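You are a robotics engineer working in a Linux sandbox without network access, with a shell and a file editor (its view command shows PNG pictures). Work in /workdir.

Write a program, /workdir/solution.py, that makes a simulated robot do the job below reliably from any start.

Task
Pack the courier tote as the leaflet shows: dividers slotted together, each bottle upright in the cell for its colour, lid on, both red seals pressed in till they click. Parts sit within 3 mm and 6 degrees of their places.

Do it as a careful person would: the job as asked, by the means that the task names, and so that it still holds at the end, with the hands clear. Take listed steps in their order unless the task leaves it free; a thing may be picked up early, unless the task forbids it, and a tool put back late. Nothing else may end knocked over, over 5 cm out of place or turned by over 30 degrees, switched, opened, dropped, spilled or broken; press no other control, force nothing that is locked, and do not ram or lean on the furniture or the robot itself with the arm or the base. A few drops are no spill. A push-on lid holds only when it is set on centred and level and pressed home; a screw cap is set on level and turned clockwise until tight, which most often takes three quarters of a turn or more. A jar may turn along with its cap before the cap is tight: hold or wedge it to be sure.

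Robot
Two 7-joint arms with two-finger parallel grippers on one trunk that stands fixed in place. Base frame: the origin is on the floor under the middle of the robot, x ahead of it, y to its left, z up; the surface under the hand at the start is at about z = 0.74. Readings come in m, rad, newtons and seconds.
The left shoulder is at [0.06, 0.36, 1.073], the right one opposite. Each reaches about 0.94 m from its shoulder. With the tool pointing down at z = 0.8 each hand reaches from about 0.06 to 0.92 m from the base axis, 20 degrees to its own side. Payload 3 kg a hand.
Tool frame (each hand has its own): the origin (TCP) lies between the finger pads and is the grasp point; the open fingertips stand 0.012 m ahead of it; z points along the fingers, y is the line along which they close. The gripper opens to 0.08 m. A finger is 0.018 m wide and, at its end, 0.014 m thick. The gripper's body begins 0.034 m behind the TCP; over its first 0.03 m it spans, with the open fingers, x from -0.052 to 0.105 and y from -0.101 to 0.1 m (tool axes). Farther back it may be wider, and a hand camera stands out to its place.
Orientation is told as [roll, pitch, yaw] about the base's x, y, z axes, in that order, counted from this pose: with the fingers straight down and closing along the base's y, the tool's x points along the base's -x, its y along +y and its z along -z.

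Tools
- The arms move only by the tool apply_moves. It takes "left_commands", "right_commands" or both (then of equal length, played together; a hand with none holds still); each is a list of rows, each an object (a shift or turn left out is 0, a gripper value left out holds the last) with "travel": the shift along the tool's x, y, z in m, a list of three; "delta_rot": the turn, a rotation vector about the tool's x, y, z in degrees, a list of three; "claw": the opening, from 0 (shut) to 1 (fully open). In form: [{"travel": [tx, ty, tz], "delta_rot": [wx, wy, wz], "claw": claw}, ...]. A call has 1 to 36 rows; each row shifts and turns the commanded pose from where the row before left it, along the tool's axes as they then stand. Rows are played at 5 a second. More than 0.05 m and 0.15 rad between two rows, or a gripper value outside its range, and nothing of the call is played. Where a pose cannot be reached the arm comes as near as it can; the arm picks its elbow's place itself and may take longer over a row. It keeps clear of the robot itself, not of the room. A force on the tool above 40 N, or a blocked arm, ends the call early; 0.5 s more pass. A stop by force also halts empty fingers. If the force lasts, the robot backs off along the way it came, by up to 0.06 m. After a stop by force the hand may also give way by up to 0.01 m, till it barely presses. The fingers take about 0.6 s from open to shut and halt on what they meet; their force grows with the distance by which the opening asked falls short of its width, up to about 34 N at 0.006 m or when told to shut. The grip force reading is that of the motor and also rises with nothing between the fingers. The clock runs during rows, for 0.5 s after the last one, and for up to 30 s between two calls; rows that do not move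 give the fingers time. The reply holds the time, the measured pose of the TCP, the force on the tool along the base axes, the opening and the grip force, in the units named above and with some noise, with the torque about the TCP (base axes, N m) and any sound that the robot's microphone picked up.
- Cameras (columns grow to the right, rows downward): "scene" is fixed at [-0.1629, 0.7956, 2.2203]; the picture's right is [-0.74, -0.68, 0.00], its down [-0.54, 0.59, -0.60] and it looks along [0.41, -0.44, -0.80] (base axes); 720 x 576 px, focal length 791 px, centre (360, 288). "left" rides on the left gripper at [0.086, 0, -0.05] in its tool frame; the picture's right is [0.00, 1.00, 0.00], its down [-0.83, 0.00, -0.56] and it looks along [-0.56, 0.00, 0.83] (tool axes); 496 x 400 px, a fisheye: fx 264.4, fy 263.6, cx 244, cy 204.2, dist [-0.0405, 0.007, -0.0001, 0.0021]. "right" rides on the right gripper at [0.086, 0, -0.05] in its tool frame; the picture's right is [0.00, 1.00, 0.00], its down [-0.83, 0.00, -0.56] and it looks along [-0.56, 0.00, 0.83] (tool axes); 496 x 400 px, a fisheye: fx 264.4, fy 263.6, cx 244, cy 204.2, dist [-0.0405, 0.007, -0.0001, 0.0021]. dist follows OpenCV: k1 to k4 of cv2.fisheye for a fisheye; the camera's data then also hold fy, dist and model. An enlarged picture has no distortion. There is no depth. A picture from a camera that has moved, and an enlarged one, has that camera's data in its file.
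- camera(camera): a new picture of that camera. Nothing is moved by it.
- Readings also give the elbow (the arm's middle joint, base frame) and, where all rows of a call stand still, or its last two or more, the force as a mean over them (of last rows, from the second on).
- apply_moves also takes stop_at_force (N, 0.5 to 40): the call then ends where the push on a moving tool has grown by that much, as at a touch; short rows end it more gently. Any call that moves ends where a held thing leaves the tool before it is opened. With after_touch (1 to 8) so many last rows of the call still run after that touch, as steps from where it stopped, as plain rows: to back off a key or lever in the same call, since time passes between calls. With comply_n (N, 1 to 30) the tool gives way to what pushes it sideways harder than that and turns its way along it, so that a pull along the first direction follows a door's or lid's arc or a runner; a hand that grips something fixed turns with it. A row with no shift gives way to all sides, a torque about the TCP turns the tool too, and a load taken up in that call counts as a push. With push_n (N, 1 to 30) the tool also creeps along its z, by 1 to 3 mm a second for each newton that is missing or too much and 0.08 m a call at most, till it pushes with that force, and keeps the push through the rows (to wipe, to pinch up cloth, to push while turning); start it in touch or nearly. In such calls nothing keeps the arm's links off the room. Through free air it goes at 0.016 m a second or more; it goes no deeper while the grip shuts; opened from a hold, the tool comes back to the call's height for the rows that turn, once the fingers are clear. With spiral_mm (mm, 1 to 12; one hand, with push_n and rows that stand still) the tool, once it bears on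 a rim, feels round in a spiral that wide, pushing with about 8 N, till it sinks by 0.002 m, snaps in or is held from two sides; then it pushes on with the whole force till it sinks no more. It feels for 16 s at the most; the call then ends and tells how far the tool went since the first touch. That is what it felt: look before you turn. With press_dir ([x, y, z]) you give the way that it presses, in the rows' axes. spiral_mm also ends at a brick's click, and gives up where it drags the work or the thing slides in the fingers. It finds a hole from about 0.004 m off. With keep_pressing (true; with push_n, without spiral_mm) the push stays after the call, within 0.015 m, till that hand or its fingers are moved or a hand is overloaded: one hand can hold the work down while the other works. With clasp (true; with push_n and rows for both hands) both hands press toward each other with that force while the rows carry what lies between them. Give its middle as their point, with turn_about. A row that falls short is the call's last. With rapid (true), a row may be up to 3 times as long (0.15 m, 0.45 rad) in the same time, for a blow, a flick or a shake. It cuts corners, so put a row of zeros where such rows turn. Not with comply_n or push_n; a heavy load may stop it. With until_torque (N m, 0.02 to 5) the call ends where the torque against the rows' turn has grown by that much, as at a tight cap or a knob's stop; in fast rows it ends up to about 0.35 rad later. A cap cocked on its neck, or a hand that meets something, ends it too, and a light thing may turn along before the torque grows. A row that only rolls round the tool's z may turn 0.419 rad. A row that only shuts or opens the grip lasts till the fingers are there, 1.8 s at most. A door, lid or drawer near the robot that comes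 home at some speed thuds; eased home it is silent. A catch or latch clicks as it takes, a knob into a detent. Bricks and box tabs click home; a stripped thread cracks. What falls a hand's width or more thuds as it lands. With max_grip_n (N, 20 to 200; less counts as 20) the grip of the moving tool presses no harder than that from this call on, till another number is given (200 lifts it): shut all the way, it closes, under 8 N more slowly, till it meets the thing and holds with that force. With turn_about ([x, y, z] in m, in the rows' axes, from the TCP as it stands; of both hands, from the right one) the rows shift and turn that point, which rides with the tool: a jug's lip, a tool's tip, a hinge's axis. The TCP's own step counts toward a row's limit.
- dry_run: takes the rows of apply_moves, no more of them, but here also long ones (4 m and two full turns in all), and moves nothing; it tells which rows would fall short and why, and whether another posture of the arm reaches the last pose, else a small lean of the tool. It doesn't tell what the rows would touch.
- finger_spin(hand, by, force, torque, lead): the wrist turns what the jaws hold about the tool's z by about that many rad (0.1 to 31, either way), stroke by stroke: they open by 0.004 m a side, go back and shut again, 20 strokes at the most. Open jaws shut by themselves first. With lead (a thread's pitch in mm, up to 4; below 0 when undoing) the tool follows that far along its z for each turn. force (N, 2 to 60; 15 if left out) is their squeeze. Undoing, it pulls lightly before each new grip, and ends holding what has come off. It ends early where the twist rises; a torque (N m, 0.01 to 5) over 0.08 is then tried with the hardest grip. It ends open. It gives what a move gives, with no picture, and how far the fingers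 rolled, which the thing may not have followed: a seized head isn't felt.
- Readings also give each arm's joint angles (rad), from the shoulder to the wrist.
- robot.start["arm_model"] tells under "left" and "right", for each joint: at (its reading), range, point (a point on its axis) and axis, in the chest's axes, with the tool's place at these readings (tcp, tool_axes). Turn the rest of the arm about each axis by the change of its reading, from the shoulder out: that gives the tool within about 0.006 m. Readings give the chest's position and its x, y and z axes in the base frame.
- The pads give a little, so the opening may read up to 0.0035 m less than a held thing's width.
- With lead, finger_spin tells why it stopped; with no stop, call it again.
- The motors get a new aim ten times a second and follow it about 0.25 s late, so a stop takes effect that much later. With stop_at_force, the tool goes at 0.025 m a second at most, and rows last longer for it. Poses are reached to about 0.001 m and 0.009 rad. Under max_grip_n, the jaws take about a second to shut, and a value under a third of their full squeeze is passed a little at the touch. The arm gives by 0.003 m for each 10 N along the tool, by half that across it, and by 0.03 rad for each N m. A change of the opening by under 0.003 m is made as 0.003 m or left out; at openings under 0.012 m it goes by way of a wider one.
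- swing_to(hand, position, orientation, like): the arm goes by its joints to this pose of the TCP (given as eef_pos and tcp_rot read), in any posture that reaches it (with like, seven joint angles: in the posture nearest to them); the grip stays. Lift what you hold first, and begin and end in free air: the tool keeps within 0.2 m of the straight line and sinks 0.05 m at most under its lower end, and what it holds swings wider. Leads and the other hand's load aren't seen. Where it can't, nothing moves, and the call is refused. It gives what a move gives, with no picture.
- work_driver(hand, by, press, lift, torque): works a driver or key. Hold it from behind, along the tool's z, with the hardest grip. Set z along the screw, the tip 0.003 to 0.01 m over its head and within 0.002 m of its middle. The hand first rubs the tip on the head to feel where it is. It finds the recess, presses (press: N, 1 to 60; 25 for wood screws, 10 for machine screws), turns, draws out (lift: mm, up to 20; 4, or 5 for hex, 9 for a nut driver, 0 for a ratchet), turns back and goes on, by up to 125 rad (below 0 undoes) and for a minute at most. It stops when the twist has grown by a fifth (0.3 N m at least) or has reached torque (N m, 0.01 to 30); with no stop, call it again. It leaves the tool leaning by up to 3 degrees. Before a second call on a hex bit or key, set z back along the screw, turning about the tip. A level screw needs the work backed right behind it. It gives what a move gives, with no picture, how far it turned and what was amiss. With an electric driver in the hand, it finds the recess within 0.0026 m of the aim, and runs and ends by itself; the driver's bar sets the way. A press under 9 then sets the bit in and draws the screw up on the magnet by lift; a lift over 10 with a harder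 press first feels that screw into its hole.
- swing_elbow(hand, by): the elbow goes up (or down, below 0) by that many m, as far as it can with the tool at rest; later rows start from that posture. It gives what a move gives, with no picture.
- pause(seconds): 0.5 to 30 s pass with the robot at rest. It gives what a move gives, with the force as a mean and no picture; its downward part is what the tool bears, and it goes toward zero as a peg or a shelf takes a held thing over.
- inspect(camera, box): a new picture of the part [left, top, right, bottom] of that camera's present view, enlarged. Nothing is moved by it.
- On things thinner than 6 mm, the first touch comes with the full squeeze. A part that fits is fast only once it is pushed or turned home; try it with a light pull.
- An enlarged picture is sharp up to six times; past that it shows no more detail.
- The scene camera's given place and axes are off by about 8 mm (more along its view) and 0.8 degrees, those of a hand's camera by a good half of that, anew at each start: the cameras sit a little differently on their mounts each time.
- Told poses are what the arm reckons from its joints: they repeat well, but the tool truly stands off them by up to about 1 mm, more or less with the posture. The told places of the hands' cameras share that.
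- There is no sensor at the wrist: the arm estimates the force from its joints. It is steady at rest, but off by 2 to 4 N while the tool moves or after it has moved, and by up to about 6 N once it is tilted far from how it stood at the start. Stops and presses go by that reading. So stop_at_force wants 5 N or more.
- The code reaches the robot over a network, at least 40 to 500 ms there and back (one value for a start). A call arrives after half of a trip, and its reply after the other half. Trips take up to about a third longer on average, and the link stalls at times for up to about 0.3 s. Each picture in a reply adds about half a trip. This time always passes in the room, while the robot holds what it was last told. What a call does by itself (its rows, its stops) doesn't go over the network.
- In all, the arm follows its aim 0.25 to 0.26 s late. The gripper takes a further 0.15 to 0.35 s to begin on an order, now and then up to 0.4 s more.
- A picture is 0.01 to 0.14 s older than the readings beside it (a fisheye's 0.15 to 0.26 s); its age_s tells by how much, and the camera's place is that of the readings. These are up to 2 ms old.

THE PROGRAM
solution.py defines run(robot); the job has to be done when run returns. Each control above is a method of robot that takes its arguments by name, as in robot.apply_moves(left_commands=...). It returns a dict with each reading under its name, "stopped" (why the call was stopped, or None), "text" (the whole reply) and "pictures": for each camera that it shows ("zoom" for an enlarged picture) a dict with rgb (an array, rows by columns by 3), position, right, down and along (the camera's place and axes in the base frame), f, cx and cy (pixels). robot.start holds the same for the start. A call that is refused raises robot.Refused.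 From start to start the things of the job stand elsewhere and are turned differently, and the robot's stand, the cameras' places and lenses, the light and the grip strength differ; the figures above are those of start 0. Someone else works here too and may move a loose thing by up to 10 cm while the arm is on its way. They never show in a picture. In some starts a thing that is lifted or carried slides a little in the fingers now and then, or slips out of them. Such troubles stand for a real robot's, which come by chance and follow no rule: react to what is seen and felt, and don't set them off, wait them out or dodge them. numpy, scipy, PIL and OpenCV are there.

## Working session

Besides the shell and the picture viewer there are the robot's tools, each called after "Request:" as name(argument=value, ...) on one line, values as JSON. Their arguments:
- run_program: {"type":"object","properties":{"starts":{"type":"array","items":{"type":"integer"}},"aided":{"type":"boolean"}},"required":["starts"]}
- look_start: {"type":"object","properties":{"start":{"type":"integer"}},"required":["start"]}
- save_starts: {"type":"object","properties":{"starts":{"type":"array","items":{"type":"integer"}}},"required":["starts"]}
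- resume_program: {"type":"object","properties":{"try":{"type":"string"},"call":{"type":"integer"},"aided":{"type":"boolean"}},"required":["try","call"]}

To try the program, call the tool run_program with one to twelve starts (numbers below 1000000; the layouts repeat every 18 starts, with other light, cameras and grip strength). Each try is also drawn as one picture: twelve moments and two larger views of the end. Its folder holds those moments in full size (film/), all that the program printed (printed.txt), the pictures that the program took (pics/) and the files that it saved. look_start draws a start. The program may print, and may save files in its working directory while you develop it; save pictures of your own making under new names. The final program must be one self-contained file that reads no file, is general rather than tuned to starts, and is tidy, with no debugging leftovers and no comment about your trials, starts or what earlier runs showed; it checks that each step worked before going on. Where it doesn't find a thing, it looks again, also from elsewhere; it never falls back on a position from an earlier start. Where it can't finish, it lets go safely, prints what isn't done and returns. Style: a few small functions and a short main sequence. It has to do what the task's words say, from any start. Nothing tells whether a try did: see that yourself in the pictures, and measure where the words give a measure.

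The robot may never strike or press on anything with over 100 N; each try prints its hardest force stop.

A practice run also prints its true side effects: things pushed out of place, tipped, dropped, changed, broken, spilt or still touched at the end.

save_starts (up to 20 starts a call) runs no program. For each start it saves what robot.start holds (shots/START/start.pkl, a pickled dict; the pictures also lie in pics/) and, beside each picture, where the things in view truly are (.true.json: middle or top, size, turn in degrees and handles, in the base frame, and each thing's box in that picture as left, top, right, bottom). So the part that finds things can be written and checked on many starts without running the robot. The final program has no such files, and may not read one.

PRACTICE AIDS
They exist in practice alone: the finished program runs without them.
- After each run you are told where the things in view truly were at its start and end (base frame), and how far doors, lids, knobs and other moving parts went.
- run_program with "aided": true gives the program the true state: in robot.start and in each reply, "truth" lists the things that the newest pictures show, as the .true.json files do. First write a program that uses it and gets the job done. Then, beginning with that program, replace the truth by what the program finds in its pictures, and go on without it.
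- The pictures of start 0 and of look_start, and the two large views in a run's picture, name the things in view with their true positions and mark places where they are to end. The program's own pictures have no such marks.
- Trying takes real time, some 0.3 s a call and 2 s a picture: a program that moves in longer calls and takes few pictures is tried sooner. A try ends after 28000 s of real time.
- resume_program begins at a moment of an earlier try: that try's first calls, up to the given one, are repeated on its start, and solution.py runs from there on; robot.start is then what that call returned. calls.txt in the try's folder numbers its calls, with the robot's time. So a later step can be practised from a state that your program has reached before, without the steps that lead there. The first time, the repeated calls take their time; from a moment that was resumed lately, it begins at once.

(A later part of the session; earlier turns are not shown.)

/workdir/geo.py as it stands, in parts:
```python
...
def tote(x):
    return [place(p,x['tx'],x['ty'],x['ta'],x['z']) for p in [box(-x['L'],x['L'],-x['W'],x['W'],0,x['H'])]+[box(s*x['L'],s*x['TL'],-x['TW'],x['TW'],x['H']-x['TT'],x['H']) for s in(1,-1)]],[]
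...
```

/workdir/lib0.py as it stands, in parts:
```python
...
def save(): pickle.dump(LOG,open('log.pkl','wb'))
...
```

Request:
run_program(starts=[128,129,130,131,132,133,134,135,136,137,138,139])

```text
start 128: the program ran to its end; ended at 963 s after 615 calls; force stops 0; side effects: none; picture: runs/037_start128/film.png
truly, at the start (base frame, m): courier tote middle [0.686, 0.077, 0.789], turned 89.0 degrees; long divider middle [0.749, 0.402, 0.775], turned -105.0 degrees; short divider middle [0.622, 0.437, 0.775], turned -105.0 degrees; short divider middle [0.665, 0.426, 0.775], turned -105.0 degrees; short divider middle [0.707, 0.414, 0.775], turned -105.0 degrees; green bottle middle [0.521, 0.029, 0.783], turned -79.0 degrees; green bottle middle [0.649, -0.159, 0.783], turned -69.0 degrees; orange bottle middle [0.548, 0.113, 0.783], turned -112.0 degrees; orange bottle middle [0.662, 0.258, 0.783], turned -56.0 degrees; purple bottle middle [0.83, -0.122, 0.783], turned 3.0 degrees; purple bottle middle [0.813, -0.207, 0.783], turned 17.0 degrees; pink bottle middle [0.471, -0.111, 0.783], turned -18.0 degrees; pink bottle middle [0.562, -0.041, 0.783], turned -151.0 degrees; tote lid middle [0.853, 0.102, 0.753], turned -74.0 degrees; red seal middle [0.87, 0.481, 0.748], turned 29.0 degrees; red seal middle [0.886, 0.323, 0.748], turned 88.0 degrees
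truly, at the end (base frame, m): courier tote middle [0.688, 0.074, 0.789], turned 89.0 degrees; tote lid middle [0.688, 0.073, 0.845], turned 89.0 degrees; red seal middle [0.686, -0.039, 0.839], turned -13.0 degrees; red seal middle [0.69, 0.187, 0.839], turned 69.0 degrees; scanner battery middle [0.56, 0.8, 0.746], turned -87.0 degrees; guide spool middle [0.66, -0.71, 0.766], turned -90.0 degrees; scanner battery middle [0.648, 0.8, 0.746], turned -90.0 degrees; unwinder base middle [0.71, -0.55, 0.795], turned -90.0 degrees; slotted block middle [0.681, 0.4, 0.753], turned -105.0 degrees; green bush middle [0.65, -0.39, 0.746], turned -90.0 degrees
Starting this step over: the seal is not where it was.
The tote is packed and sealed.

start 129: the program ran to its end; ended at 1155 s after 663 calls; force stops 0; side effects: none; picture: runs/037_start129/film.png
truly, at the start (base frame, m): courier tote middle [0.694, 0.049, 0.789], turned -85.0 degrees; long divider middle [0.843, 0.35, 0.775], turned -61.0 degrees; short divider middle [0.727, 0.287, 0.775], turned -61.0 degrees; short divider middle [0.766, 0.308, 0.775], turned -61.0 degrees; short divider middle [0.804, 0.329, 0.775], turned -61.0 degrees; green bottle middle [0.574, -0.317, 0.783], turned -1.0 degrees; green bottle middle [0.791, -0.333, 0.783], turned -24.0 degrees; orange bottle middle [0.722, -0.239, 0.783], turned 141.0 degrees; orange bottle middle [0.482, -0.041, 0.783], turned -158.0 degrees; purple bottle middle [0.721, -0.141, 0.783], turned 87.0 degrees; purple bottle middle [0.661, -0.309, 0.783], turned -51.0 degrees; pink bottle middle [0.564, -0.391, 0.783], turned 126.0 degrees; pink bottle middle [0.588, -0.092, 0.783], turned 61.0 degrees; tote lid middle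 [0.857, 0.034, 0.753], turned -90.0 degrees; red seal middle [0.553, 0.177, 0.748], turned 131.0 degrees; red seal middle [0.539, 0.087, 0.748], turned 75.0 degrees
truly, at the end (base frame, m): courier tote middle [0.696, 0.047, 0.789], turned -85.0 degrees; long divider middle [0.696, 0.047, 0.774], turned -85.0 degrees; short divider middle [0.692, 0.097, 0.774], turned 5.0 degrees; short divider middle [0.696, 0.047, 0.774], turned 5.0 degrees; short divider middle [0.701, -0.002, 0.774], turned 5.0 degrees; green bottle middle [0.666, 0.119, 0.787], turned 139.0 degrees; green bottle middle [0.728, -0.026, 0.787], turned 86.0 degrees; orange bottle middle [0.67, 0.07, 0.787], turned 142.0 degrees; orange bottle middle [0.723, 0.025, 0.787], turned -33.0 degrees; purple bottle middle [0.674, 0.02, 0.787], turned 92.0 degrees; purple bottle middle [0.719, 0.074, 0.787], turned -30.0 degrees; pink bottle middle [0.679, -0.03, 0.787], turned 178.0 degrees; pink bottle middle [0.714, 0.124, 0.787], turned 66.0 degrees; tote lid middle [0.696, 0.047, 0.845], turned -85.0 degrees; red seal middle [0.686, 0.16, 0.839], turned 169.0 degrees; red seal middle [0.706, -0.065, 0.839], turned -74.0 degrees
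Starting this step over: the part slipped out of the fingers.
Starting this step over: the part slipped out of the fingers.
The tote is packed and sealed.

start 130: the program ran to its end; ended at 1013 s after 538 calls; force stops 0; side effects: none; picture: runs/037_start130/film.png
truly, at the start (base frame, m): courier tote middle [0.535, -0.002, 0.789], turned 69.0 degrees; long divider middle [0.741, 0.245, 0.775], turned -90.0 degrees; short divider middle [0.609, 0.245, 0.775], turned -90.0 degrees; short divider middle [0.653, 0.245, 0.775], turned -90.0 degrees; short divider middle [0.697, 0.245, 0.775], turned -90.0 degrees; green bottle middle [0.722, -0.17, 0.783], turned -106.0 degrees; green bottle middle [0.788, -0.332, 0.783], turned 65.0 degrees; orange bottle middle [0.553, -0.352, 0.783], turned -172.0 degrees; orange bottle middle [0.775, -0.266, 0.783], turned -120.0 degrees; purple bottle middle [0.546, -0.445, 0.783], turned -22.0 degrees; purple bottle middle [0.594, -0.274, 0.783], turned -172.0 degrees; pink bottle middle [0.675, -0.399, 0.783], turned -44.0 degrees; pink bottle middle [0.603, -0.189, 0.783], turned -82.0 degrees; tote lid middle [0.826, -0.029, 0.753], turned -87.0 degrees; red seal middle [0.676, 0.346, 0.748], turned -40.0 degrees; red seal middle [0.68, -0.052, 0.748], turned 5.0 degrees
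truly, at the end (base frame, m): courier tote middle [0.54, 0.0, 0.789], turned 68.0 degrees; long divider middle [0.54, 0.0, 0.774], turned -112.0 degrees; short divider middle [0.559, 0.046, 0.774], turned -22.0 degrees; short divider middle [0.54, 0.0, 0.774], turned -22.0 degrees; short divider middle [0.521, -0.046, 0.774], turned -22.0 degrees; green bottle middle [0.536, -0.077, 0.787], turned -8.0 degrees; green bottle middle [0.545, 0.08, 0.787], turned 178.0 degrees; orange bottle middle [0.554, -0.031, 0.787], turned -29.0 degrees; orange bottle middle [0.526, 0.034, 0.787], turned 23.0 degrees; purple bottle middle [0.572, 0.015, 0.787], turned 121.0 degrees; purple bottle middle [0.507, -0.013, 0.787], turned -29.0 degrees; pink bottle middle [0.489, -0.059, 0.787], turned -21.0 degrees; pink bottle middle [0.591, 0.061, 0.787], turned -73.0 degrees; tote lid middle [0.541, 0.001, 0.845], turned -112.0 degrees; red seal middle [0.582, 0.105, 0.839], turned -46.0 degrees; red seal middle [0.498, -0.104, 0.839], turned -56.0 degrees
The tote is packed and sealed.

start 131: the program ran to its end; ended at 1061 s after 523 calls; force stops 0; side effects: none; picture: runs/037_start131/film.png
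truly, at the start (base frame, m): courier tote middle [0.575, 0.178, 0.789], turned -12.0 degrees; long divider middle [0.805, 0.413, 0.775], turned -90.0 degrees; short divider middle [0.673, 0.414, 0.775], turned -90.0 degrees; short divider middle [0.717, 0.414, 0.775], turned -90.0 degrees; short divider middle [0.761, 0.414, 0.775], turned -90.0 degrees; green bottle middle [0.661, -0.094, 0.783], turned 116.0 degrees; green bottle middle [0.433, -0.201, 0.783], turned -169.0 degrees; orange bottle middle [0.608, -0.023, 0.783], turned 132.0 degrees; orange bottle middle [0.641, -0.187, 0.783], turned -169.0 degrees; purple bottle middle [0.835, -0.223, 0.783], turned 123.0 degrees; purple bottle middle [0.582, -0.234, 0.783], turned 93.0 degrees; pink bottle middle [0.454, -0.017, 0.783], turned -151.0 degrees; pink bottle middle [0.756, -0.14, 0.783], turned -62.0 degrees; tote lid middle [0.783, 0.078, 0.753], turned -93.0 degrees; red seal middle [0.516, 0.331, 0.748], turned 24.0 degrees; red seal middle [0.517, 0.474, 0.748], turned 65.0 degrees
truly, at the end (base frame, m): courier tote middle [0.578, 0.179, 0.789], turned -11.0 degrees; long divider middle [0.578, 0.179, 0.774], turned -11.0 degrees; short divider middle [0.529, 0.188, 0.774], turned -101.0 degrees; short divider middle [0.578, 0.179, 0.774], turned -101.0 degrees; short divider middle [0.627, 0.169, 0.774], turned -101.0 degrees; green bottle middle [0.499, 0.17, 0.787], turned 1.0 degrees; green bottle middle [0.657, 0.189, 0.787], turned -165.0 degrees; orange bottle middle [0.608, 0.199, 0.787], turned 166.0 degrees; orange bottle middle [0.549, 0.16, 0.787], turned -105.0 degrees; purple bottle middle [0.597, 0.15, 0.787], turned -172.0 degrees; purple bottle middle [0.558, 0.208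, 0.787], turned 172.0 degrees; pink bottle middle [0.51, 0.218, 0.787], turned -71.0 degrees; pink bottle middle [0.647, 0.139, 0.787], turned 47.0 degrees; tote lid middle [0.578, 0.179, 0.845], turned -11.0 degrees; red seal middle [0.467, 0.2, 0.839], turned 67.0 degrees; red seal middle [0.689, 0.157, 0.839], turned 64.0 degrees
The tote is packed and sealed.

start 132: the program ran to its end; ended at 939 s after 546 calls; force stops 0; side effects: none; picture: runs/037_start132/film.png
truly, at the start (base frame, m): courier tote middle [0.572, 0.037, 0.789], turned -89.0 degrees; long divider middle [0.741, 0.295, 0.775], turned -90.0 degrees; short divider middle [0.609, 0.295, 0.775], turned -90.0 degrees; short divider middle [0.653, 0.295, 0.775], turned -90.0 degrees; short divider middle [0.697, 0.295, 0.775], turned -90.0 degrees; green bottle middle [0.676, -0.179, 0.783], turned 113.0 degrees; green bottle middle [0.801, -0.319, 0.783], turned 128.0 degrees; orange bottle middle [0.678, -0.268, 0.783], turned -176.0 degrees; orange bottle middle [0.69, 0.039, 0.783], turned 91.0 degrees; purple bottle middle [0.45, -0.257, 0.783], turned 5.0 degrees; purple bottle middle [0.802, -0.184, 0.783], turned -74.0 degrees; pink bottle middle [0.599, -0.362, 0.783], turned -10.0 degrees; pink bottle middle [0.689, 0.11, 0.783], turned 177.0 degrees; tote lid middle [0.805, 0.02, 0.753], turned -90.0 degrees; red seal middle [0.479, 0.231, 0.748], turned -56.0 degrees; red seal middle [0.548, 0.303, 0.748], turned -128.0 degrees
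truly, at the end (base frame, m): courier tote middle [0.57, 0.038, 0.789], turned -88.0 degrees; long divider middle [0.57, 0.038, 0.774], turned -88.0 degrees; short divider middle [0.569, 0.087, 0.774], turned 2.0 degrees; short divider middle [0.571, 0.037, 0.774], turned 2.0 degrees; short divider middle [0.572, -0.012, 0.774], turned 2.0 degrees; green bottle middle [0.597, -0.036, 0.787], turned -125.0 degrees; green bottle middle [0.542, 0.113, 0.787], turned -92.0 degrees; orange bottle middle [0.545, 0.062, 0.787], turned -159.0 degrees; orange bottle middle [0.596, 0.014, 0.787], turned -162.0 degrees; purple bottle middle [0.595, 0.065, 0.787], turned 142.0 degrees; purple bottle middle [0.547, 0.012, 0.787], turned -60.0 degrees; pink bottle middle [0.549, -0.039, 0.787], turned 37.0 degrees; pink bottle middle [0.592, 0.114, 0.787], turned 164.0 degrees; tote lid middle [0.57, 0.038, 0.845], turned -88.0 degrees; red seal middle [0.566, 0.151, 0.839], turned 33.0 degrees; red seal middle [0.574, -0.075, 0.839], turned 43.0 degrees
The tote is packed and sealed.

start 133: the program ran to its end; ended at 851 s after 525 calls; force stops 0; side effects: none; picture: runs/037_start133/film.png
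truly, at the start (base frame, m): courier tote middle [0.628, 0.002, 0.789], turned -86.0 degrees; long divider middle [0.675, 0.276, 0.775], turned -89.0 degrees; short divider middle [0.543, 0.273, 0.775], turned -89.0 degrees; short divider middle [0.587, 0.274, 0.775], turned -89.0 degrees; short divider middle [0.631, 0.275, 0.775], turned -89.0 degrees; green bottle middle [0.512, -0.15, 0.783], turned 91.0 degrees; green bottle middle [0.425, -0.113, 0.783], turned -95.0 degrees; orange bottle middle [0.678, -0.222, 0.783], turned -83.0 degrees; orange bottle middle [0.442, 0.018, 0.783], turned 90.0 degrees; purple bottle middle [0.603, -0.35, 0.783], turned 177.0 degrees; purple bottle middle [0.504, -0.433, 0.783], turned -103.0 degrees; pink bottle middle [0.453, -0.289, 0.783], turned -106.0 degrees; pink bottle middle [0.531, 0.018, 0.783], turned 3.0 degrees; tote lid middle [0.755, 0.02, 0.753], turned -90.0 degrees; red seal middle [0.757, 0.257, 0.748], turned 134.0 degrees; red seal middle [0.444, 0.158, 0.748], turned -140.0 degrees
truly, at the end (base frame, m): courier tote middle [0.627, 0.0, 0.789], turned -85.0 degrees; long divider middle [0.627, -0.001, 0.774], turned -85.0 degrees; short divider middle [0.623, 0.049, 0.774], turned 4.0 degrees; short divider middle [0.627, 0.0, 0.774], turned 5.0 degrees; short divider middle [0.631, -0.05, 0.774], turned 5.0 degrees; green bottle middle [0.657, -0.074, 0.787], turned -144.0 degrees; green bottle middle [0.597, 0.074, 0.787], turned -90.0 degrees; orange bottle middle [0.655, -0.023, 0.787], turned -63.0 degrees; orange bottle middle [0.601, 0.023, 0.787], turned 80.0 degrees; purple bottle middle [0.65, 0.026, 0.787], turned -164.0 degrees; purple bottle middle [0.604, -0.026, 0.787], turned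 -84.0 degrees; pink bottle middle [0.608, -0.077, 0.787], turned -175.0 degrees; pink bottle middle [0.646, 0.077, 0.787], turned 23.0 degrees; tote lid middle [0.627, -0.001, 0.845], turned 95.0 degrees; red seal middle [0.636, -0.113, 0.839], turned -78.0 degrees; red seal middle [0.618, 0.113, 0.839], turned 64.0 degrees
The tote is packed and sealed.

start 134: the program ran to its end; ended at 1236 s after 761 calls; force stops 0; side effects: none; picture: runs/037_start134/film.png
truly, at the start (base frame, m): courier tote middle [0.509, -0.095, 0.789], turned -17.0 degrees; long divider middle [0.697, 0.299, 0.775], turned -95.0 degrees; short divider middle [0.566, 0.31, 0.775], turned -95.0 degrees; short divider middle [0.609, 0.306, 0.775], turned -95.0 degrees; short divider middle [0.653, 0.302, 0.775], turned -95.0 degrees; green bottle middle [0.627, -0.332, 0.783], turned -142.0 degrees; green bottle middle [0.666, -0.253, 0.783], turned 164.0 degrees; orange bottle middle [0.506, -0.399, 0.783], turned 86.0 degrees; orange bottle middle [0.502, -0.266, 0.783], turned 160.0 degrees; purple bottle middle [0.851, -0.276, 0.783], turned -24.0 degrees; purple bottle middle [0.741, -0.322, 0.783], turned -155.0 degrees; pink bottle middle [0.611, -0.418, 0.783], turned 142.0 degrees; pink bottle middle [0.663, 0.046, 0.783], turned 22.0 degrees; tote lid middle [0.801, -0.039, 0.753], turned -74.0 degrees; red seal middle [0.559, 0.14, 0.748], turned -119.0 degrees; red seal middle [0.652, 0.124, 0.748], turned 6.0 degrees
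truly, at the end (base frame, m): courier tote middle [0.511, -0.095, 0.789], turned -17.0 degrees; long divider middle [0.511, -0.095, 0.774], turned -17.0 degrees; short divider middle [0.463, -0.081, 0.774], turned -107.0 degrees; short divider middle [0.51, -0.095, 0.774], turned -106.0 degrees; short divider middle [0.558, -0.109, 0.774], turned -107.0 degrees; green bottle middle [0.59, -0.092, 0.787], turned -114.0 degrees; green bottle middle [0.433, -0.097, 0.787], turned -167.0 degrees; orange bottle middle [0.543, -0.078, 0.787], turned 160.0 degrees; orange bottle middle [0.481, -0.111, 0.787], turned -127.0 degrees; purple bottle middle [0.529, -0.126, 0.787], turned 49.0 degrees; purple bottle middle [0.495, -0.063, 0.787], turned -81.0 degrees; pink bottle middle [0.446, -0.047, 0.787], turned -103.0 degrees; pink bottle middle [0.576, -0.14, 0.787], turned -108.0 degrees; tote lid middle [0.511, -0.095, 0.845], turned -17.0 degrees; red seal middle [0.619, -0.127, 0.839], turned 62.0 degrees; red seal middle [0.402, -0.062, 0.839], turned 59.0 degrees
Starting this step over: the part slipped out of the fingers.
Starting this step over: the part slipped out of the fingers.
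Starting this step over: the part slipped out of the fingers.
The tote is packed and sealed.

start 135: the program ran to its end; ended at 900 s after 520 calls; force stops 0; side effects: none; picture: runs/037_start135/film.png
truly, at the start (base frame, m): courier tote middle [0.618, 0.031, 0.789], turned -90.0 degrees; long divider middle [0.58, 0.343, 0.775], turned -53.0 degrees; short divider middle [0.475, 0.264, 0.775], turned -53.0 degrees; short divider middle [0.51, 0.29, 0.775], turned -53.0 degrees; short divider middle [0.545, 0.317, 0.775], turned -53.0 degrees; green bottle middle [0.784, -0.296, 0.783], turned 158.0 degrees; green bottle middle [0.625, -0.208, 0.783], turned 33.0 degrees; orange bottle middle [0.48, -0.024, 0.783], turned 0.0 degrees; orange bottle middle [0.561, -0.284, 0.783], turned 49.0 degrees; purple bottle middle [0.613, -0.359, 0.783], turned -37.0 degrees; purple bottle middle [0.656, -0.28, 0.783], turned -176.0 degrees; pink bottle middle [0.536, -0.156, 0.783], turned 167.0 degrees; pink bottle middle [0.709, -0.21, 0.783], turned 171.0 degrees; tote lid middle [0.757, 0.056, 0.753], turned -89.0 degrees; red seal middle [0.529, 0.109, 0.748], turned -143.0 degrees; red seal middle [0.781, 0.269, 0.748], turned 63.0 degrees
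truly, at the end (base frame, m): courier tote middle [0.62, 0.031, 0.789], turned -90.0 degrees; long divider middle [0.62, 0.031, 0.774], turned -90.0 degrees; short divider middle [0.62, 0.081, 0.774], turned 0.0 degrees; short divider middle [0.62, 0.031, 0.774], turned 0.0 degrees; short divider middle [0.62, -0.018, 0.774], turned 0.0 degrees; green bottle middle [0.597, 0.105, 0.787], turned -67.0 degrees; green bottle middle [0.646, -0.043, 0.787], turned 168.0 degrees; orange bottle middle [0.646, 0.006, 0.787], turned -15.0 degrees; orange bottle middle [0.596, 0.058, 0.787], turned 64.0 degrees; purple bottle middle [0.647, 0.056, 0.787], turned -22.0 degrees; purple bottle middle [0.596, 0.007, 0.787], turned -161.0 degrees; pink bottle middle [0.645, 0.106, 0.787], turned -178.0 degrees; pink bottle middle [0.596, -0.043, 0.787], turned -144.0 degrees; tote lid middle [0.621, 0.032, 0.845], turned 90.0 degrees; red seal middle [0.62, -0.082, 0.839], turned -176.0 degrees; red seal middle [0.621, 0.144, 0.839], turned 90.0 degrees
The tote is packed and sealed.

start 136: the program ran to its end; ended at 966 s after 622 calls; force stops 0; side effects: none; picture: runs/037_start136/film.png
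truly, at the start (base frame, m): courier tote middle [0.52, 0.056, 0.789], turned 156.0 degrees; long divider middle [0.771, 0.339, 0.775], turned -86.0 degrees; short divider middle [0.64, 0.331, 0.775], turned -86.0 degrees; short divider middle [0.683, 0.334, 0.775], turned -86.0 degrees; short divider middle [0.727, 0.336, 0.775], turned -86.0 degrees; green bottle middle [0.619, -0.346, 0.783], turned 127.0 degrees; green bottle middle [0.503, -0.319, 0.783], turned -117.0 degrees; orange bottle middle [0.71, -0.257, 0.783], turned 35.0 degrees; orange bottle middle [0.451, -0.084, 0.783], turned 27.0 degrees; purple bottle middle [0.518, -0.104, 0.783], turned 98.0 degrees; purple bottle middle [0.782, -0.139, 0.783], turned 75.0 degrees; pink bottle middle [0.553, -0.192, 0.783], turned -178.0 degrees; pink bottle middle [0.808, -0.207, 0.783], turned 71.0 degrees; tote lid middle [0.775, 0.057, 0.753], turned 98.0 degrees; red seal middle [0.576, 0.442, 0.748], turned -3.0 degrees; red seal middle [0.555, 0.194, 0.748], turned -61.0 degrees
truly, at the end (base frame, m): courier tote middle [0.521, 0.055, 0.789], turned 157.0 degrees; long divider middle [0.522, 0.054, 0.774], turned -23.0 degrees; short divider middle [0.476, 0.074, 0.774], turned -113.0 degrees; short divider middle [0.521, 0.055, 0.774], turned -113.0 degrees; short divider middle [0.567, 0.036, 0.774], turned -113.0 degrees; green bottle middle [0.6, 0.049, 0.787], turned 149.0 degrees; green bottle middle [0.443, 0.06, 0.787], turned -95.0 degrees; orange bottle middle [0.489, 0.042, 0.787], turned 102.0 degrees; orange bottle middle [0.555, 0.068, 0.787], turned 65.0 degrees; purple bottle middle [0.507, 0.087, 0.787], turned 135.0 degrees; purple bottle middle [0.535, 0.022, 0.787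], turned 127.0 degrees; pink bottle middle [0.462, 0.107, 0.787], turned -96.0 degrees; pink bottle middle [0.581, 0.004, 0.787], turned 68.0 degrees; tote lid middle [0.522, 0.054, 0.845], turned 157.0 degrees; red seal middle [0.417, 0.099, 0.839], turned 28.0 degrees; red seal middle [0.625, 0.011, 0.839], turned -55.0 degrees
Starting this step over: the part slipped out of the fingers.
The tote is packed and sealed.

start 137: the program ran to its end; ended at 1074 s after 542 calls; force stops 0; side effects: none; picture: runs/037_start137/film.png
truly, at the start (base frame, m): courier tote middle [0.424, -0.002, 0.789], turned -30.0 degrees; long divider middle [0.672, 0.25, 0.775], turned -90.0 degrees; short divider middle [0.54, 0.25, 0.775], turned -90.0 degrees; short divider middle [0.584, 0.25, 0.775], turned -90.0 degrees; short divider middle [0.628, 0.25, 0.775], turned -90.0 degrees; green bottle middle [0.568, -0.193, 0.783], turned 48.0 degrees; green bottle middle [0.61, -0.416, 0.783], turned -7.0 degrees; orange bottle middle [0.629, 0.002, 0.783], turned 91.0 degrees; orange bottle middle [0.775, -0.359, 0.783], turned 165.0 degrees; purple bottle middle [0.761, -0.2, 0.783], turned -129.0 degrees; purple bottle middle [0.673, -0.278, 0.783], turned 63.0 degrees; pink bottle middle [0.401, -0.178, 0.783], turned -98.0 degrees; pink bottle middle [0.489, -0.33, 0.783], turned -44.0 degrees; tote lid middle [0.755, -0.03, 0.753], turned -90.0 degrees; red seal middle [0.704, 0.373, 0.748], turned -109.0 degrees; red seal middle [0.449, 0.196, 0.748], turned 91.0 degrees
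truly, at the end (base frame, m): courier tote middle [0.424, -0.002, 0.789], turned -30.0 degrees; long divider middle [0.424, -0.003, 0.774], turned -30.0 degrees; short divider middle [0.381, 0.022, 0.774], turned -120.0 degrees; short divider middle [0.424, -0.002, 0.774], turned -120.0 degrees; short divider middle [0.467, -0.027, 0.774], turned -120.0 degrees; green bottle middle [0.501, -0.018, 0.787], turned 49.0 degrees; green bottle middle [0.347, 0.013, 0.787], turned 8.0 degrees; orange bottle middle [0.459, 0.006, 0.787], turned 121.0 degrees; orange bottle middle [0.39, -0.012, 0.787], turned -134.0 degrees; purple bottle middle [0.434, -0.036, 0.787], turned -70.0 degrees; purple bottle middle [0.416, 0.031, 0.787], turned 123.0 degrees; pink bottle middle [0.372, 0.056, 0.787], turned -23.0 degrees; pink bottle middle [0.477, -0.063, 0.787], turned 61.0 degrees; tote lid middle [0.425, -0.002, 0.845], turned -30.0 degrees; red seal middle [0.522, -0.059, 0.839], turned -88.0 degrees; red seal middle [0.326, 0.054, 0.839], turned 143.0 degrees
The tote is packed and sealed.

start 138: the program ran to its end; ended at 1048 s after 590 calls; force stops 0; side effects: none; picture: runs/037_start138/film.png
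truly, at the start (base frame, m): courier tote middle [0.678, 0.151, 0.789], turned -93.0 degrees; long divider middle [0.76, 0.413, 0.775], turned -98.0 degrees; short divider middle [0.629, 0.431, 0.775], turned -98.0 degrees; short divider middle [0.673, 0.425, 0.775], turned -98.0 degrees; short divider middle [0.716, 0.419, 0.775], turned -98.0 degrees; green bottle middle [0.574, -0.304, 0.783], turned -168.0 degrees; green bottle middle [0.769, -0.14, 0.783], turned 84.0 degrees; orange bottle middle [0.435, -0.115, 0.783], turned -79.0 degrees; orange bottle middle [0.542, 0.213, 0.783], turned 117.0 degrees; purple bottle middle [0.57, -0.16, 0.783], turned -135.0 degrees; purple bottle middle [0.849, -0.178, 0.783], turned 54.0 degrees; pink bottle middle [0.624, -0.082, 0.783], turned 120.0 degrees; pink bottle middle [0.543, 0.065, 0.783], turned 78.0 degrees; tote lid middle [0.817, 0.113, 0.753], turned -91.0 degrees; red seal middle [0.463, 0.254, 0.748], turned -113.0 degrees; red seal middle [0.495, 0.324, 0.748], turned -174.0 degrees
truly, at the end (base frame, m): courier tote middle [0.679, 0.15, 0.789], turned -93.0 degrees; long divider middle [0.679, 0.15, 0.774], turned -93.0 degrees; short divider middle [0.682, 0.2, 0.774], turned -3.0 degrees; short divider middle [0.679, 0.15, 0.774], turned -3.0 degrees; short divider middle [0.676, 0.1, 0.774], turned -3.0 degrees; green bottle middle [0.658, 0.226, 0.787], turned 9.0 degrees; green bottle middle [0.699, 0.074, 0.787], turned -169.0 degrees; orange bottle middle [0.702, 0.124, 0.787], turned 68.0 degrees; orange bottle middle [0.655, 0.175, 0.787], turned -126.0 degrees; purple bottle middle [0.705, 0.174, 0.787], turned 8.0 degrees; purple bottle middle [0.653, 0.125, 0.787], turned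 37.0 degrees; pink bottle middle [0.65, 0.075, 0.787], turned 116.0 degrees; pink bottle middle [0.708, 0.223, 0.787], turned 72.0 degrees; tote lid middle [0.679, 0.149, 0.845], turned 87.0 degrees; red seal middle [0.685, 0.262, 0.839], turned 89.0 degrees; red seal middle [0.673, 0.037, 0.839], turned -75.0 degrees
Starting this step over: the part slipped out of the fingers.
The tote is packed and sealed.

start 139: the program ran to its end; ended at 1068 s after 599 calls; force stops 0; side effects: none; picture: runs/037_start139/film.png
truly, at the start (base frame, m): courier tote middle [0.67, 0.101, 0.789], turned -89.0 degrees; long divider middle [0.64, 0.356, 0.775], turned -96.0 degrees; short divider middle [0.508, 0.369, 0.775], turned -96.0 degrees; short divider middle [0.552, 0.365, 0.775], turned -96.0 degrees; short divider middle [0.596, 0.36, 0.775], turned -96.0 degrees; green bottle middle [0.422, -0.026, 0.783], turned 126.0 degrees; green bottle middle [0.458, -0.286, 0.783], turned 123.0 degrees; orange bottle middle [0.531, 0.045, 0.783], turned -12.0 degrees; orange bottle middle [0.58, -0.297, 0.783], turned -171.0 degrees; purple bottle middle [0.821, -0.151, 0.783], turned -56.0 degrees; purple bottle middle [0.677, -0.249, 0.783], turned -121.0 degrees; pink bottle middle [0.675, -0.146, 0.783], turned 99.0 degrees; pink bottle middle [0.493, -0.09, 0.783], turned -14.0 degrees; tote lid middle [0.806, 0.125, 0.753], turned -83.0 degrees; red seal middle [0.578, 0.179, 0.748], turned -152.0 degrees; red seal middle [0.587, 0.511, 0.748], turned -158.0 degrees
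truly, at the end (base frame, m): courier tote middle [0.672, 0.101, 0.789], turned -89.0 degrees; long divider middle [0.673, 0.101, 0.774], turned -89.0 degrees; short divider middle [0.672, 0.151, 0.774], turned 0.0 degrees; short divider middle [0.673, 0.101, 0.774], turned 0.0 degrees; short divider middle [0.673, 0.051, 0.774], turned 1.0 degrees; green bottle middle [0.7, 0.027, 0.787], turned -128.0 degrees; green bottle middle [0.648, 0.175, 0.787], turned -117.0 degrees; orange bottle middle [0.7, 0.077, 0.787], turned 108.0 degrees; orange bottle middle [0.647, 0.126, 0.787], turned -154.0 degrees; purple bottle middle [0.648, 0.077, 0.787], turned -55.0 degrees; purple bottle middle [0.697, 0.127, 0.787], turned -105.0 degrees; pink bottle middle [0.649, 0.026, 0.787], turned 130.0 degrees; pink bottle middle [0.697, 0.175, 0.787], turned 1.0 degrees; tote lid middle [0.673, 0.101, 0.845], turned 91.0 degrees; red seal middle [0.671, 0.214, 0.839], turned 91.0 degrees; red seal middle [0.673, -0.012, 0.839], turned -78.0 degrees
Starting this step over: the lid is not where it was.
The tote is packed and sealed.
```

```bash
cd /workdir; cat cells.py; python3 cells.py 037; ls runs/037_start128 runs/037_start128/film; ls runs/037_start128/pics | tail -30 | tr '\n' ' '
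```

```text
from off import *
allv=[]
for d in sorted(glob.glob('/workdir/runs/%s_start*'%sys.argv[1]),key=lambda s:int(s.split('start')[1])):
    L=rawlog(d.split('/')[-1]); best=None
    for e in L:
        tote=[x for x in e['truth'] if 'courier' in x['name']]
        if not tote: continue
        b=[x for x in e['truth'] if 'bottle' in x['name'] and abs(x['centre'][2]-0.787)<0.002 and np.linalg.norm(np.subtract(x['centre'],tote[0]['centre']))<0.1]
        dv=[x for x in e['truth'] if 'divider' in x['name'] and np.linalg.norm(np.subtract(x['centre'],tote[0]['centre']))<0.07]
        if best is None or len(b)>=len(best[1]): best=(tote[0],b,dv)
    t,b,dv=best; 
    inv=np.linalg.inv(frame(t['centre'],t['yaw'])); o=[]
    for x in b:
        p=apply(inv,x['centre'])[:2]*1000; c=(np.floor(p/50)+.5)*50; o.append('%s%s(%.1f,%.1f)'%('*' if np.linalg.norm(p-c)>2.2 else '',x['name'][:2],*(p-c))); allv.append(np.linalg.norm(p-c))
    print(d.split('/')[-1],' '.join(o))
print(len(allv),np.percentile(allv,[50,75,90,97,100]).round(1))
runs/037_start128:
calls.txt
film
film.png
pics
printed.txt
solution.py

runs/037_start128/film:
00_0s.png
01_39s.png
02_80s.png
03_112s.png
04_163s.png
05_231s.png
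06_328s.png
07_454s.png
08_626s.png
09_733s.png
10_860s.png
11_963s.png
556_zoom.json 556_zoom.png 560_zoom.json 560_zoom.png 575_zoom.json 575_zoom.png 578_zoom.json 578_zoom.png 583_zoom.json 583_zoom.png 591_zoom.json 591_zoom.png 599_zoom.json 599_zoom.png 607_zoom.json 607_zoom.png 612_zoom.json 612_zoom.png 616_zoom.json 616_zoom.png 631_zoom.json 631_zoom.png 634_zoom.json 634_zoom.png 639_zoom.json 639_zoom.png 647_zoom.json 647_zoom.png 661_zoom.json 661_zoom.png Traceback (most recent call last):
  File "/workdir/cells.py", line 4, in <module>
    L=rawlog(d.split('/')[-1]); best=None
  File "/workdir/off.py", line 7, in rawlog
    def rawlog(d): return pickle.load(open(glob.glob('/workdir/runs/'+d+'/log.pkl')[0],'rb'))
                                           ~~~~~~~~~~~~~~~~~~~~~~~~~~~~~~~~~~~~~~~~^^^
IndexError: list index out of range
```

View /workdir/runs/037_start128/film.png

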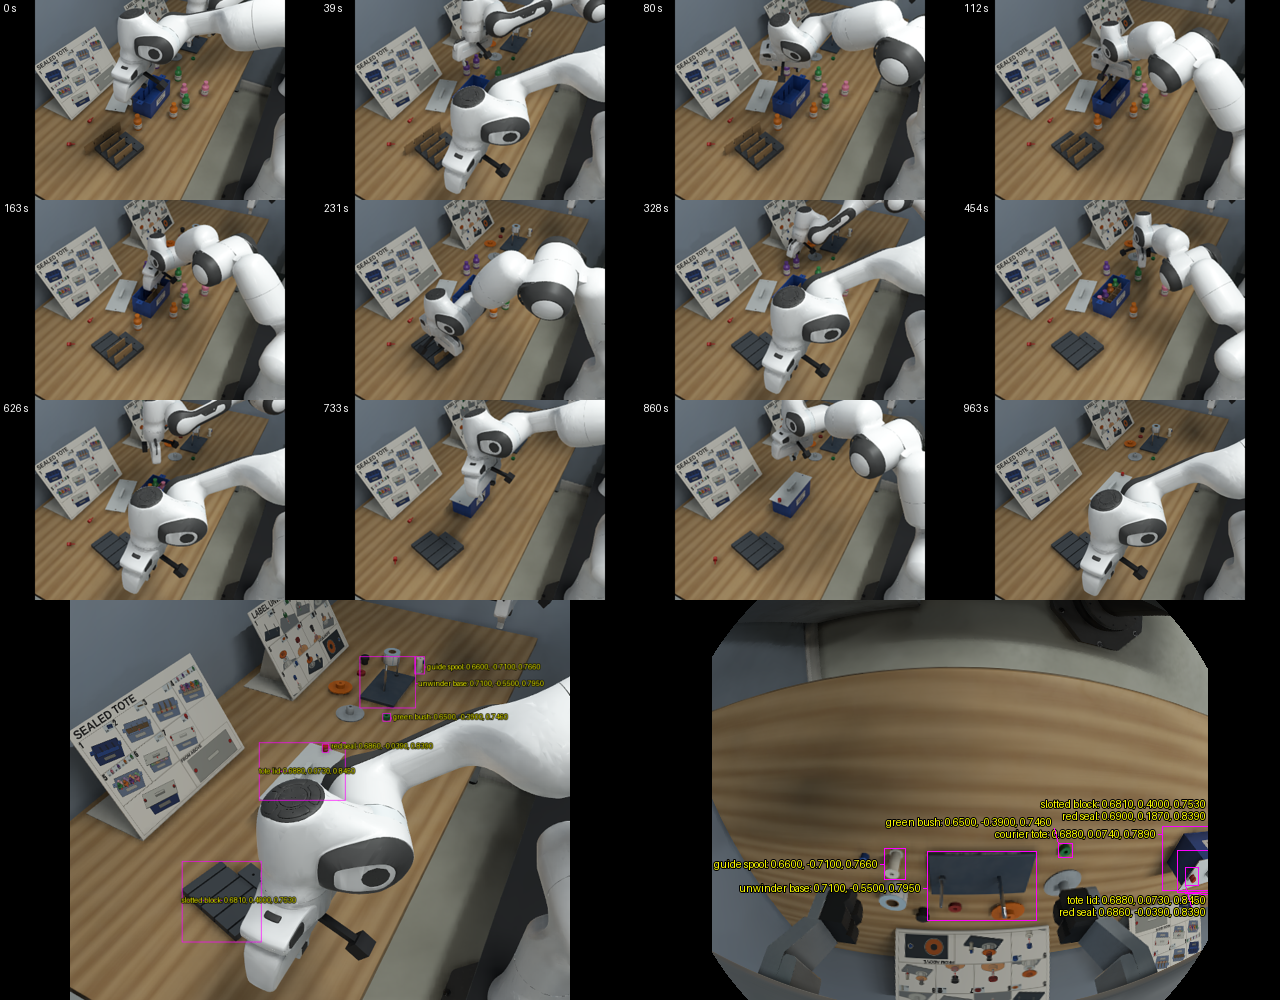

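```bash
cd /workdir; cat > chk.py <<'E'
import numpy as np,sys
# per line: start tote(x y) seal1 seal2 | green x2 orange x2 purple x2 pink x2 (mm)
for l in sys.stdin:
    v=np.array(l.split(),float)
    if not len(v): continue
    st=int(v[0]); p=v[1:].reshape(-1,2); t,s1,s2,b=p[0],p[1],p[2],p[3:]
    ex=(s1-s2)/np.linalg.norm(s1-s2); R=np.array([ex,[-ex[1],ex[0]]])
    q=(b-t)@R.T; c=(np.floor(q/50)+.5)*50; e=np.linalg.norm(q-c,axis=1)
    want={0:-1.5,1:-.5,2:.5,3:1.5}
    ok=all(abs(c[k,0]*np.sign(-c[k,1])/50-want[k//2])<.01 for k in range(8))
    se=[np.linalg.norm((s-t)@R.T-[x,0]) for s,x in((s1,113),(s2,-113))]
    print(st,'colours ok' if ok else 'COLOURS WRONG','max bottle off %.1f'%e.max(),e.round(1),'seals',np.round(se,1))
E
python3 chk.py <<'E'
129 696 47 686 160 706 -65 666 119 728 -26 670 70 723 25 674 20 719 74 679 -30 714 124
130 540 0 582 105 498 -104 536 -77 545 80 554 -31 526 34 572 15 507 -13 489 -59 591 61
131 578 179 467 200 689 157 499 170 657 189 608 199 549 160 597 150 558 208 510 218 647 139
132 570 38 566 151 574 -75 597 -36 542 113 545 62 596 14 595 65 547 12 549 -39 592 114
133 627 0 636 -113 618 113 657 -74 597 74 655 -23 601 23 650 26 604 -26 608 -77 646 77
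134 511 -95 619 -127 402 -62 590 -92 433 -97 543 -78 481 -111 529 -126 495 -63 446 -47 576 -140
135 620 31 620 -82 621 144 597 105 646 -43 646 6 596 58 647 56 596 7 645 106 596 -43
136 521 55 417 99 625 11 600 49 443 60 489 42 555 68 507 87 535 22 462 107 581 4
137 424 -2 522 -59 326 54 501 -18 347 13 459 6 390 -12 434 -36 416 31 372 56 477 -63
138 679 150 685 262 673 37 658 226 699 74 702 124 655 175 705 174 653 125 650 75 708 223
139 672 101 671 214 673 -12 700 27 648 175 700 77 647 126 648 77 697 127 649 26 697 175
E
ls runs/037_start128/pics/*.png | wc -l; ls runs/037_start128/pics/*.png | xargs -n1 basename | tr '\n' ' '; grep -n inspect runs/037_start128/calls.txt | tail -45 | awk '{printf "%s@%s ", $1,$2}'
```

```text
129 colours ok max bottle off 1.6 [1.6 0.7 1.2 0.7 0.7 0.3 1.3 0.3] seals [0.4 0.6]
130 colours ok max bottle off 2.1 [2.1 1.1 1.5 1.5 1.2 1.  1.3 0.8] seals [0.2 0.9]
131 colours ok max bottle off 1.4 [1.4 0.7 0.7 0.8 0.8 0.4 0.9 1.2] seals [0.5 0.5]
132 colours ok max bottle off 1.8 [0.6 1.  0.9 0.2 1.4 1.1 1.8 0.4] seals [0.1 0.1]
133 colours ok max bottle off 1.5 [1.5 1.5 1.1 0.9 0.9 0.9 0.3 0.3] seals [0.4 0.4]
134 colours ok max bottle off 2.6 [0.6 1.1 0.9 1.4 1.2 1.2 2.6 0.6] seals [0.5 0.9]
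135 colours ok max bottle off 2.1 [2.  1.7 1.1 2.1 1.9 1.4 0.3 1.6] seals [0.5 0.5]
136 colours ok max bottle off 1.4 [0.3 1.4 0.8 1.3 1.  0.8 0.4 1.4] seals [0.1 0.1]
137 colours ok max bottle off 1.9 [0.5 0.9 1.5 0.8 0.8 1.6 1.2 1.9] seals [0.6 0.5]
138 colours ok max bottle off 1.4 [0.2 1.  0.7 1.3 0.5 1.4 1.4 0.6] seals [0.8 0.2]
139 colours ok max bottle off 2.9 [2.5 1.8 2.9 0.3 1.4 0.8 1.4 1.4] seals [0. 0.]
121
000_left.png 000_right.png 000_scene.png 005_right.png 008_right.png 009_zoom.png 013_right.png 018_left.png 021_left.png 022_zoom.png 023_zoom.png 025_zoom.png 028_left.png 029_zoom.png 030_zoom.png 031_zoom.png 037_zoom.png 040_zoom.png 044_zoom.png 048_zoom.png 051_zoom.png 056_zoom.png 060_zoom.png 064_zoom.png 067_zoom.png 071_zoom.png 076_zoom.png 088_zoom.png 107_zoom.png 119_zoom.png 137_zoom.png 148_zoom.png 165_zoom.png 177_zoom.png 194_zoom.png 198_zoom.png 207_zoom.png 219_zoom.png 224_zoom.png 228_zoom.png 237_zoom.png 249_zoom.png 255_zoom.png 259_zoom.png 267_zoom.png 279_zoom.png 284_zoom.png 288_zoom.png 296_zoom.png 308_zoom.png 312_zoom.png 317_zoom.png 325_zoom.png 337_zoom.png 341_zoom.png 345_zoom.png 354_zoom.png 365_zoom.png 371_zoom.png 375_zoom.png 383_zoom.png 395_zoom.png 399_zoom.png 403_zoom.png 411_zoom.png 423_zoom.png 426_zoom.png 429_zoom.png 432_zoom.png 435_zoom.png 438_zoom.png 441_zoom.png 444_zoom.png 447_zoom.png 451_zoom.png 454_zoom.png 459_zoom.png 462_zoom.png 466_zoom.png 487_zoom.png 491_zoom.png 496_zoom.png 501_right.png 504_right.png 505_zoom.png 506_zoom.png 509_right.png 512_right.png 513_zoom.png 514_zoom.png 515_zoom.png 518_right.png 519_zoom.png 520_zoom.png 526_left.png 529_left.png 530_zoom.png 531_zoom.png 534_left.png 535_zoom.png 538_left.png 539_zoom.png 542_left.png 545_left.png 548_left.png 551_zoom.png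 556_zoom.png 560_zoom.png 575_zoom.png 578_zoom.png 583_zoom.png 591_zoom.png 599_zoom.png 607_zoom.png 612_zoom.png 616_zoom.png 631_zoom.png 634_zoom.png 639_zoom.png 647_zoom.png 661_zoom.png 367:367@589.4 378:378@606.0 381:381@608.3 384:384@610.6 387:387@613.0 390:390@615.3 393:393@617.6 396:396@619.9 399:399@622.2 402:402@624.6 405:405@626.9 408:408@629.3 413:413@639.4 416:416@645.9 420:420@651.0 440:440@687.5 444:444@694.3 448:448@699.6 457:457@712.3 458:458@712.4 465:465@719.7 466:466@719.8 467:467@720.0 471:471@724.6 472:472@724.7 481:481@737.1 482:482@737.3 486:486@741.1 490:490@743.7 502:502@770.6 506:506@775.9 510:510@781.0 525:525@804.2 528:528@809.5 532:532@814.5 540:540@827.5 548:548@840.8 556:556@854.4 560:560@864.8 564:564@869.8 579:579@896.8 582:582@903.9 586:586@908.9 594:594@923.6 608:608@947.2 
```

```bash
cd /workdir; python3 - <<'E'
from PIL import Image
import glob,json
ims=[Image.open('runs/037_start128/pics/%s_zoom.png'%n).convert('RGB') for n in ('451','661')]
W=sum(i.width for i in ims);H=max(i.height for i in ims)
o=Image.new('RGB',(W,H));x=0
for i in ims:o.paste(i,(x,0));x+=i.width
o.save('v/a.png');print(o.size)
E
```

```text
(992, 496)
```

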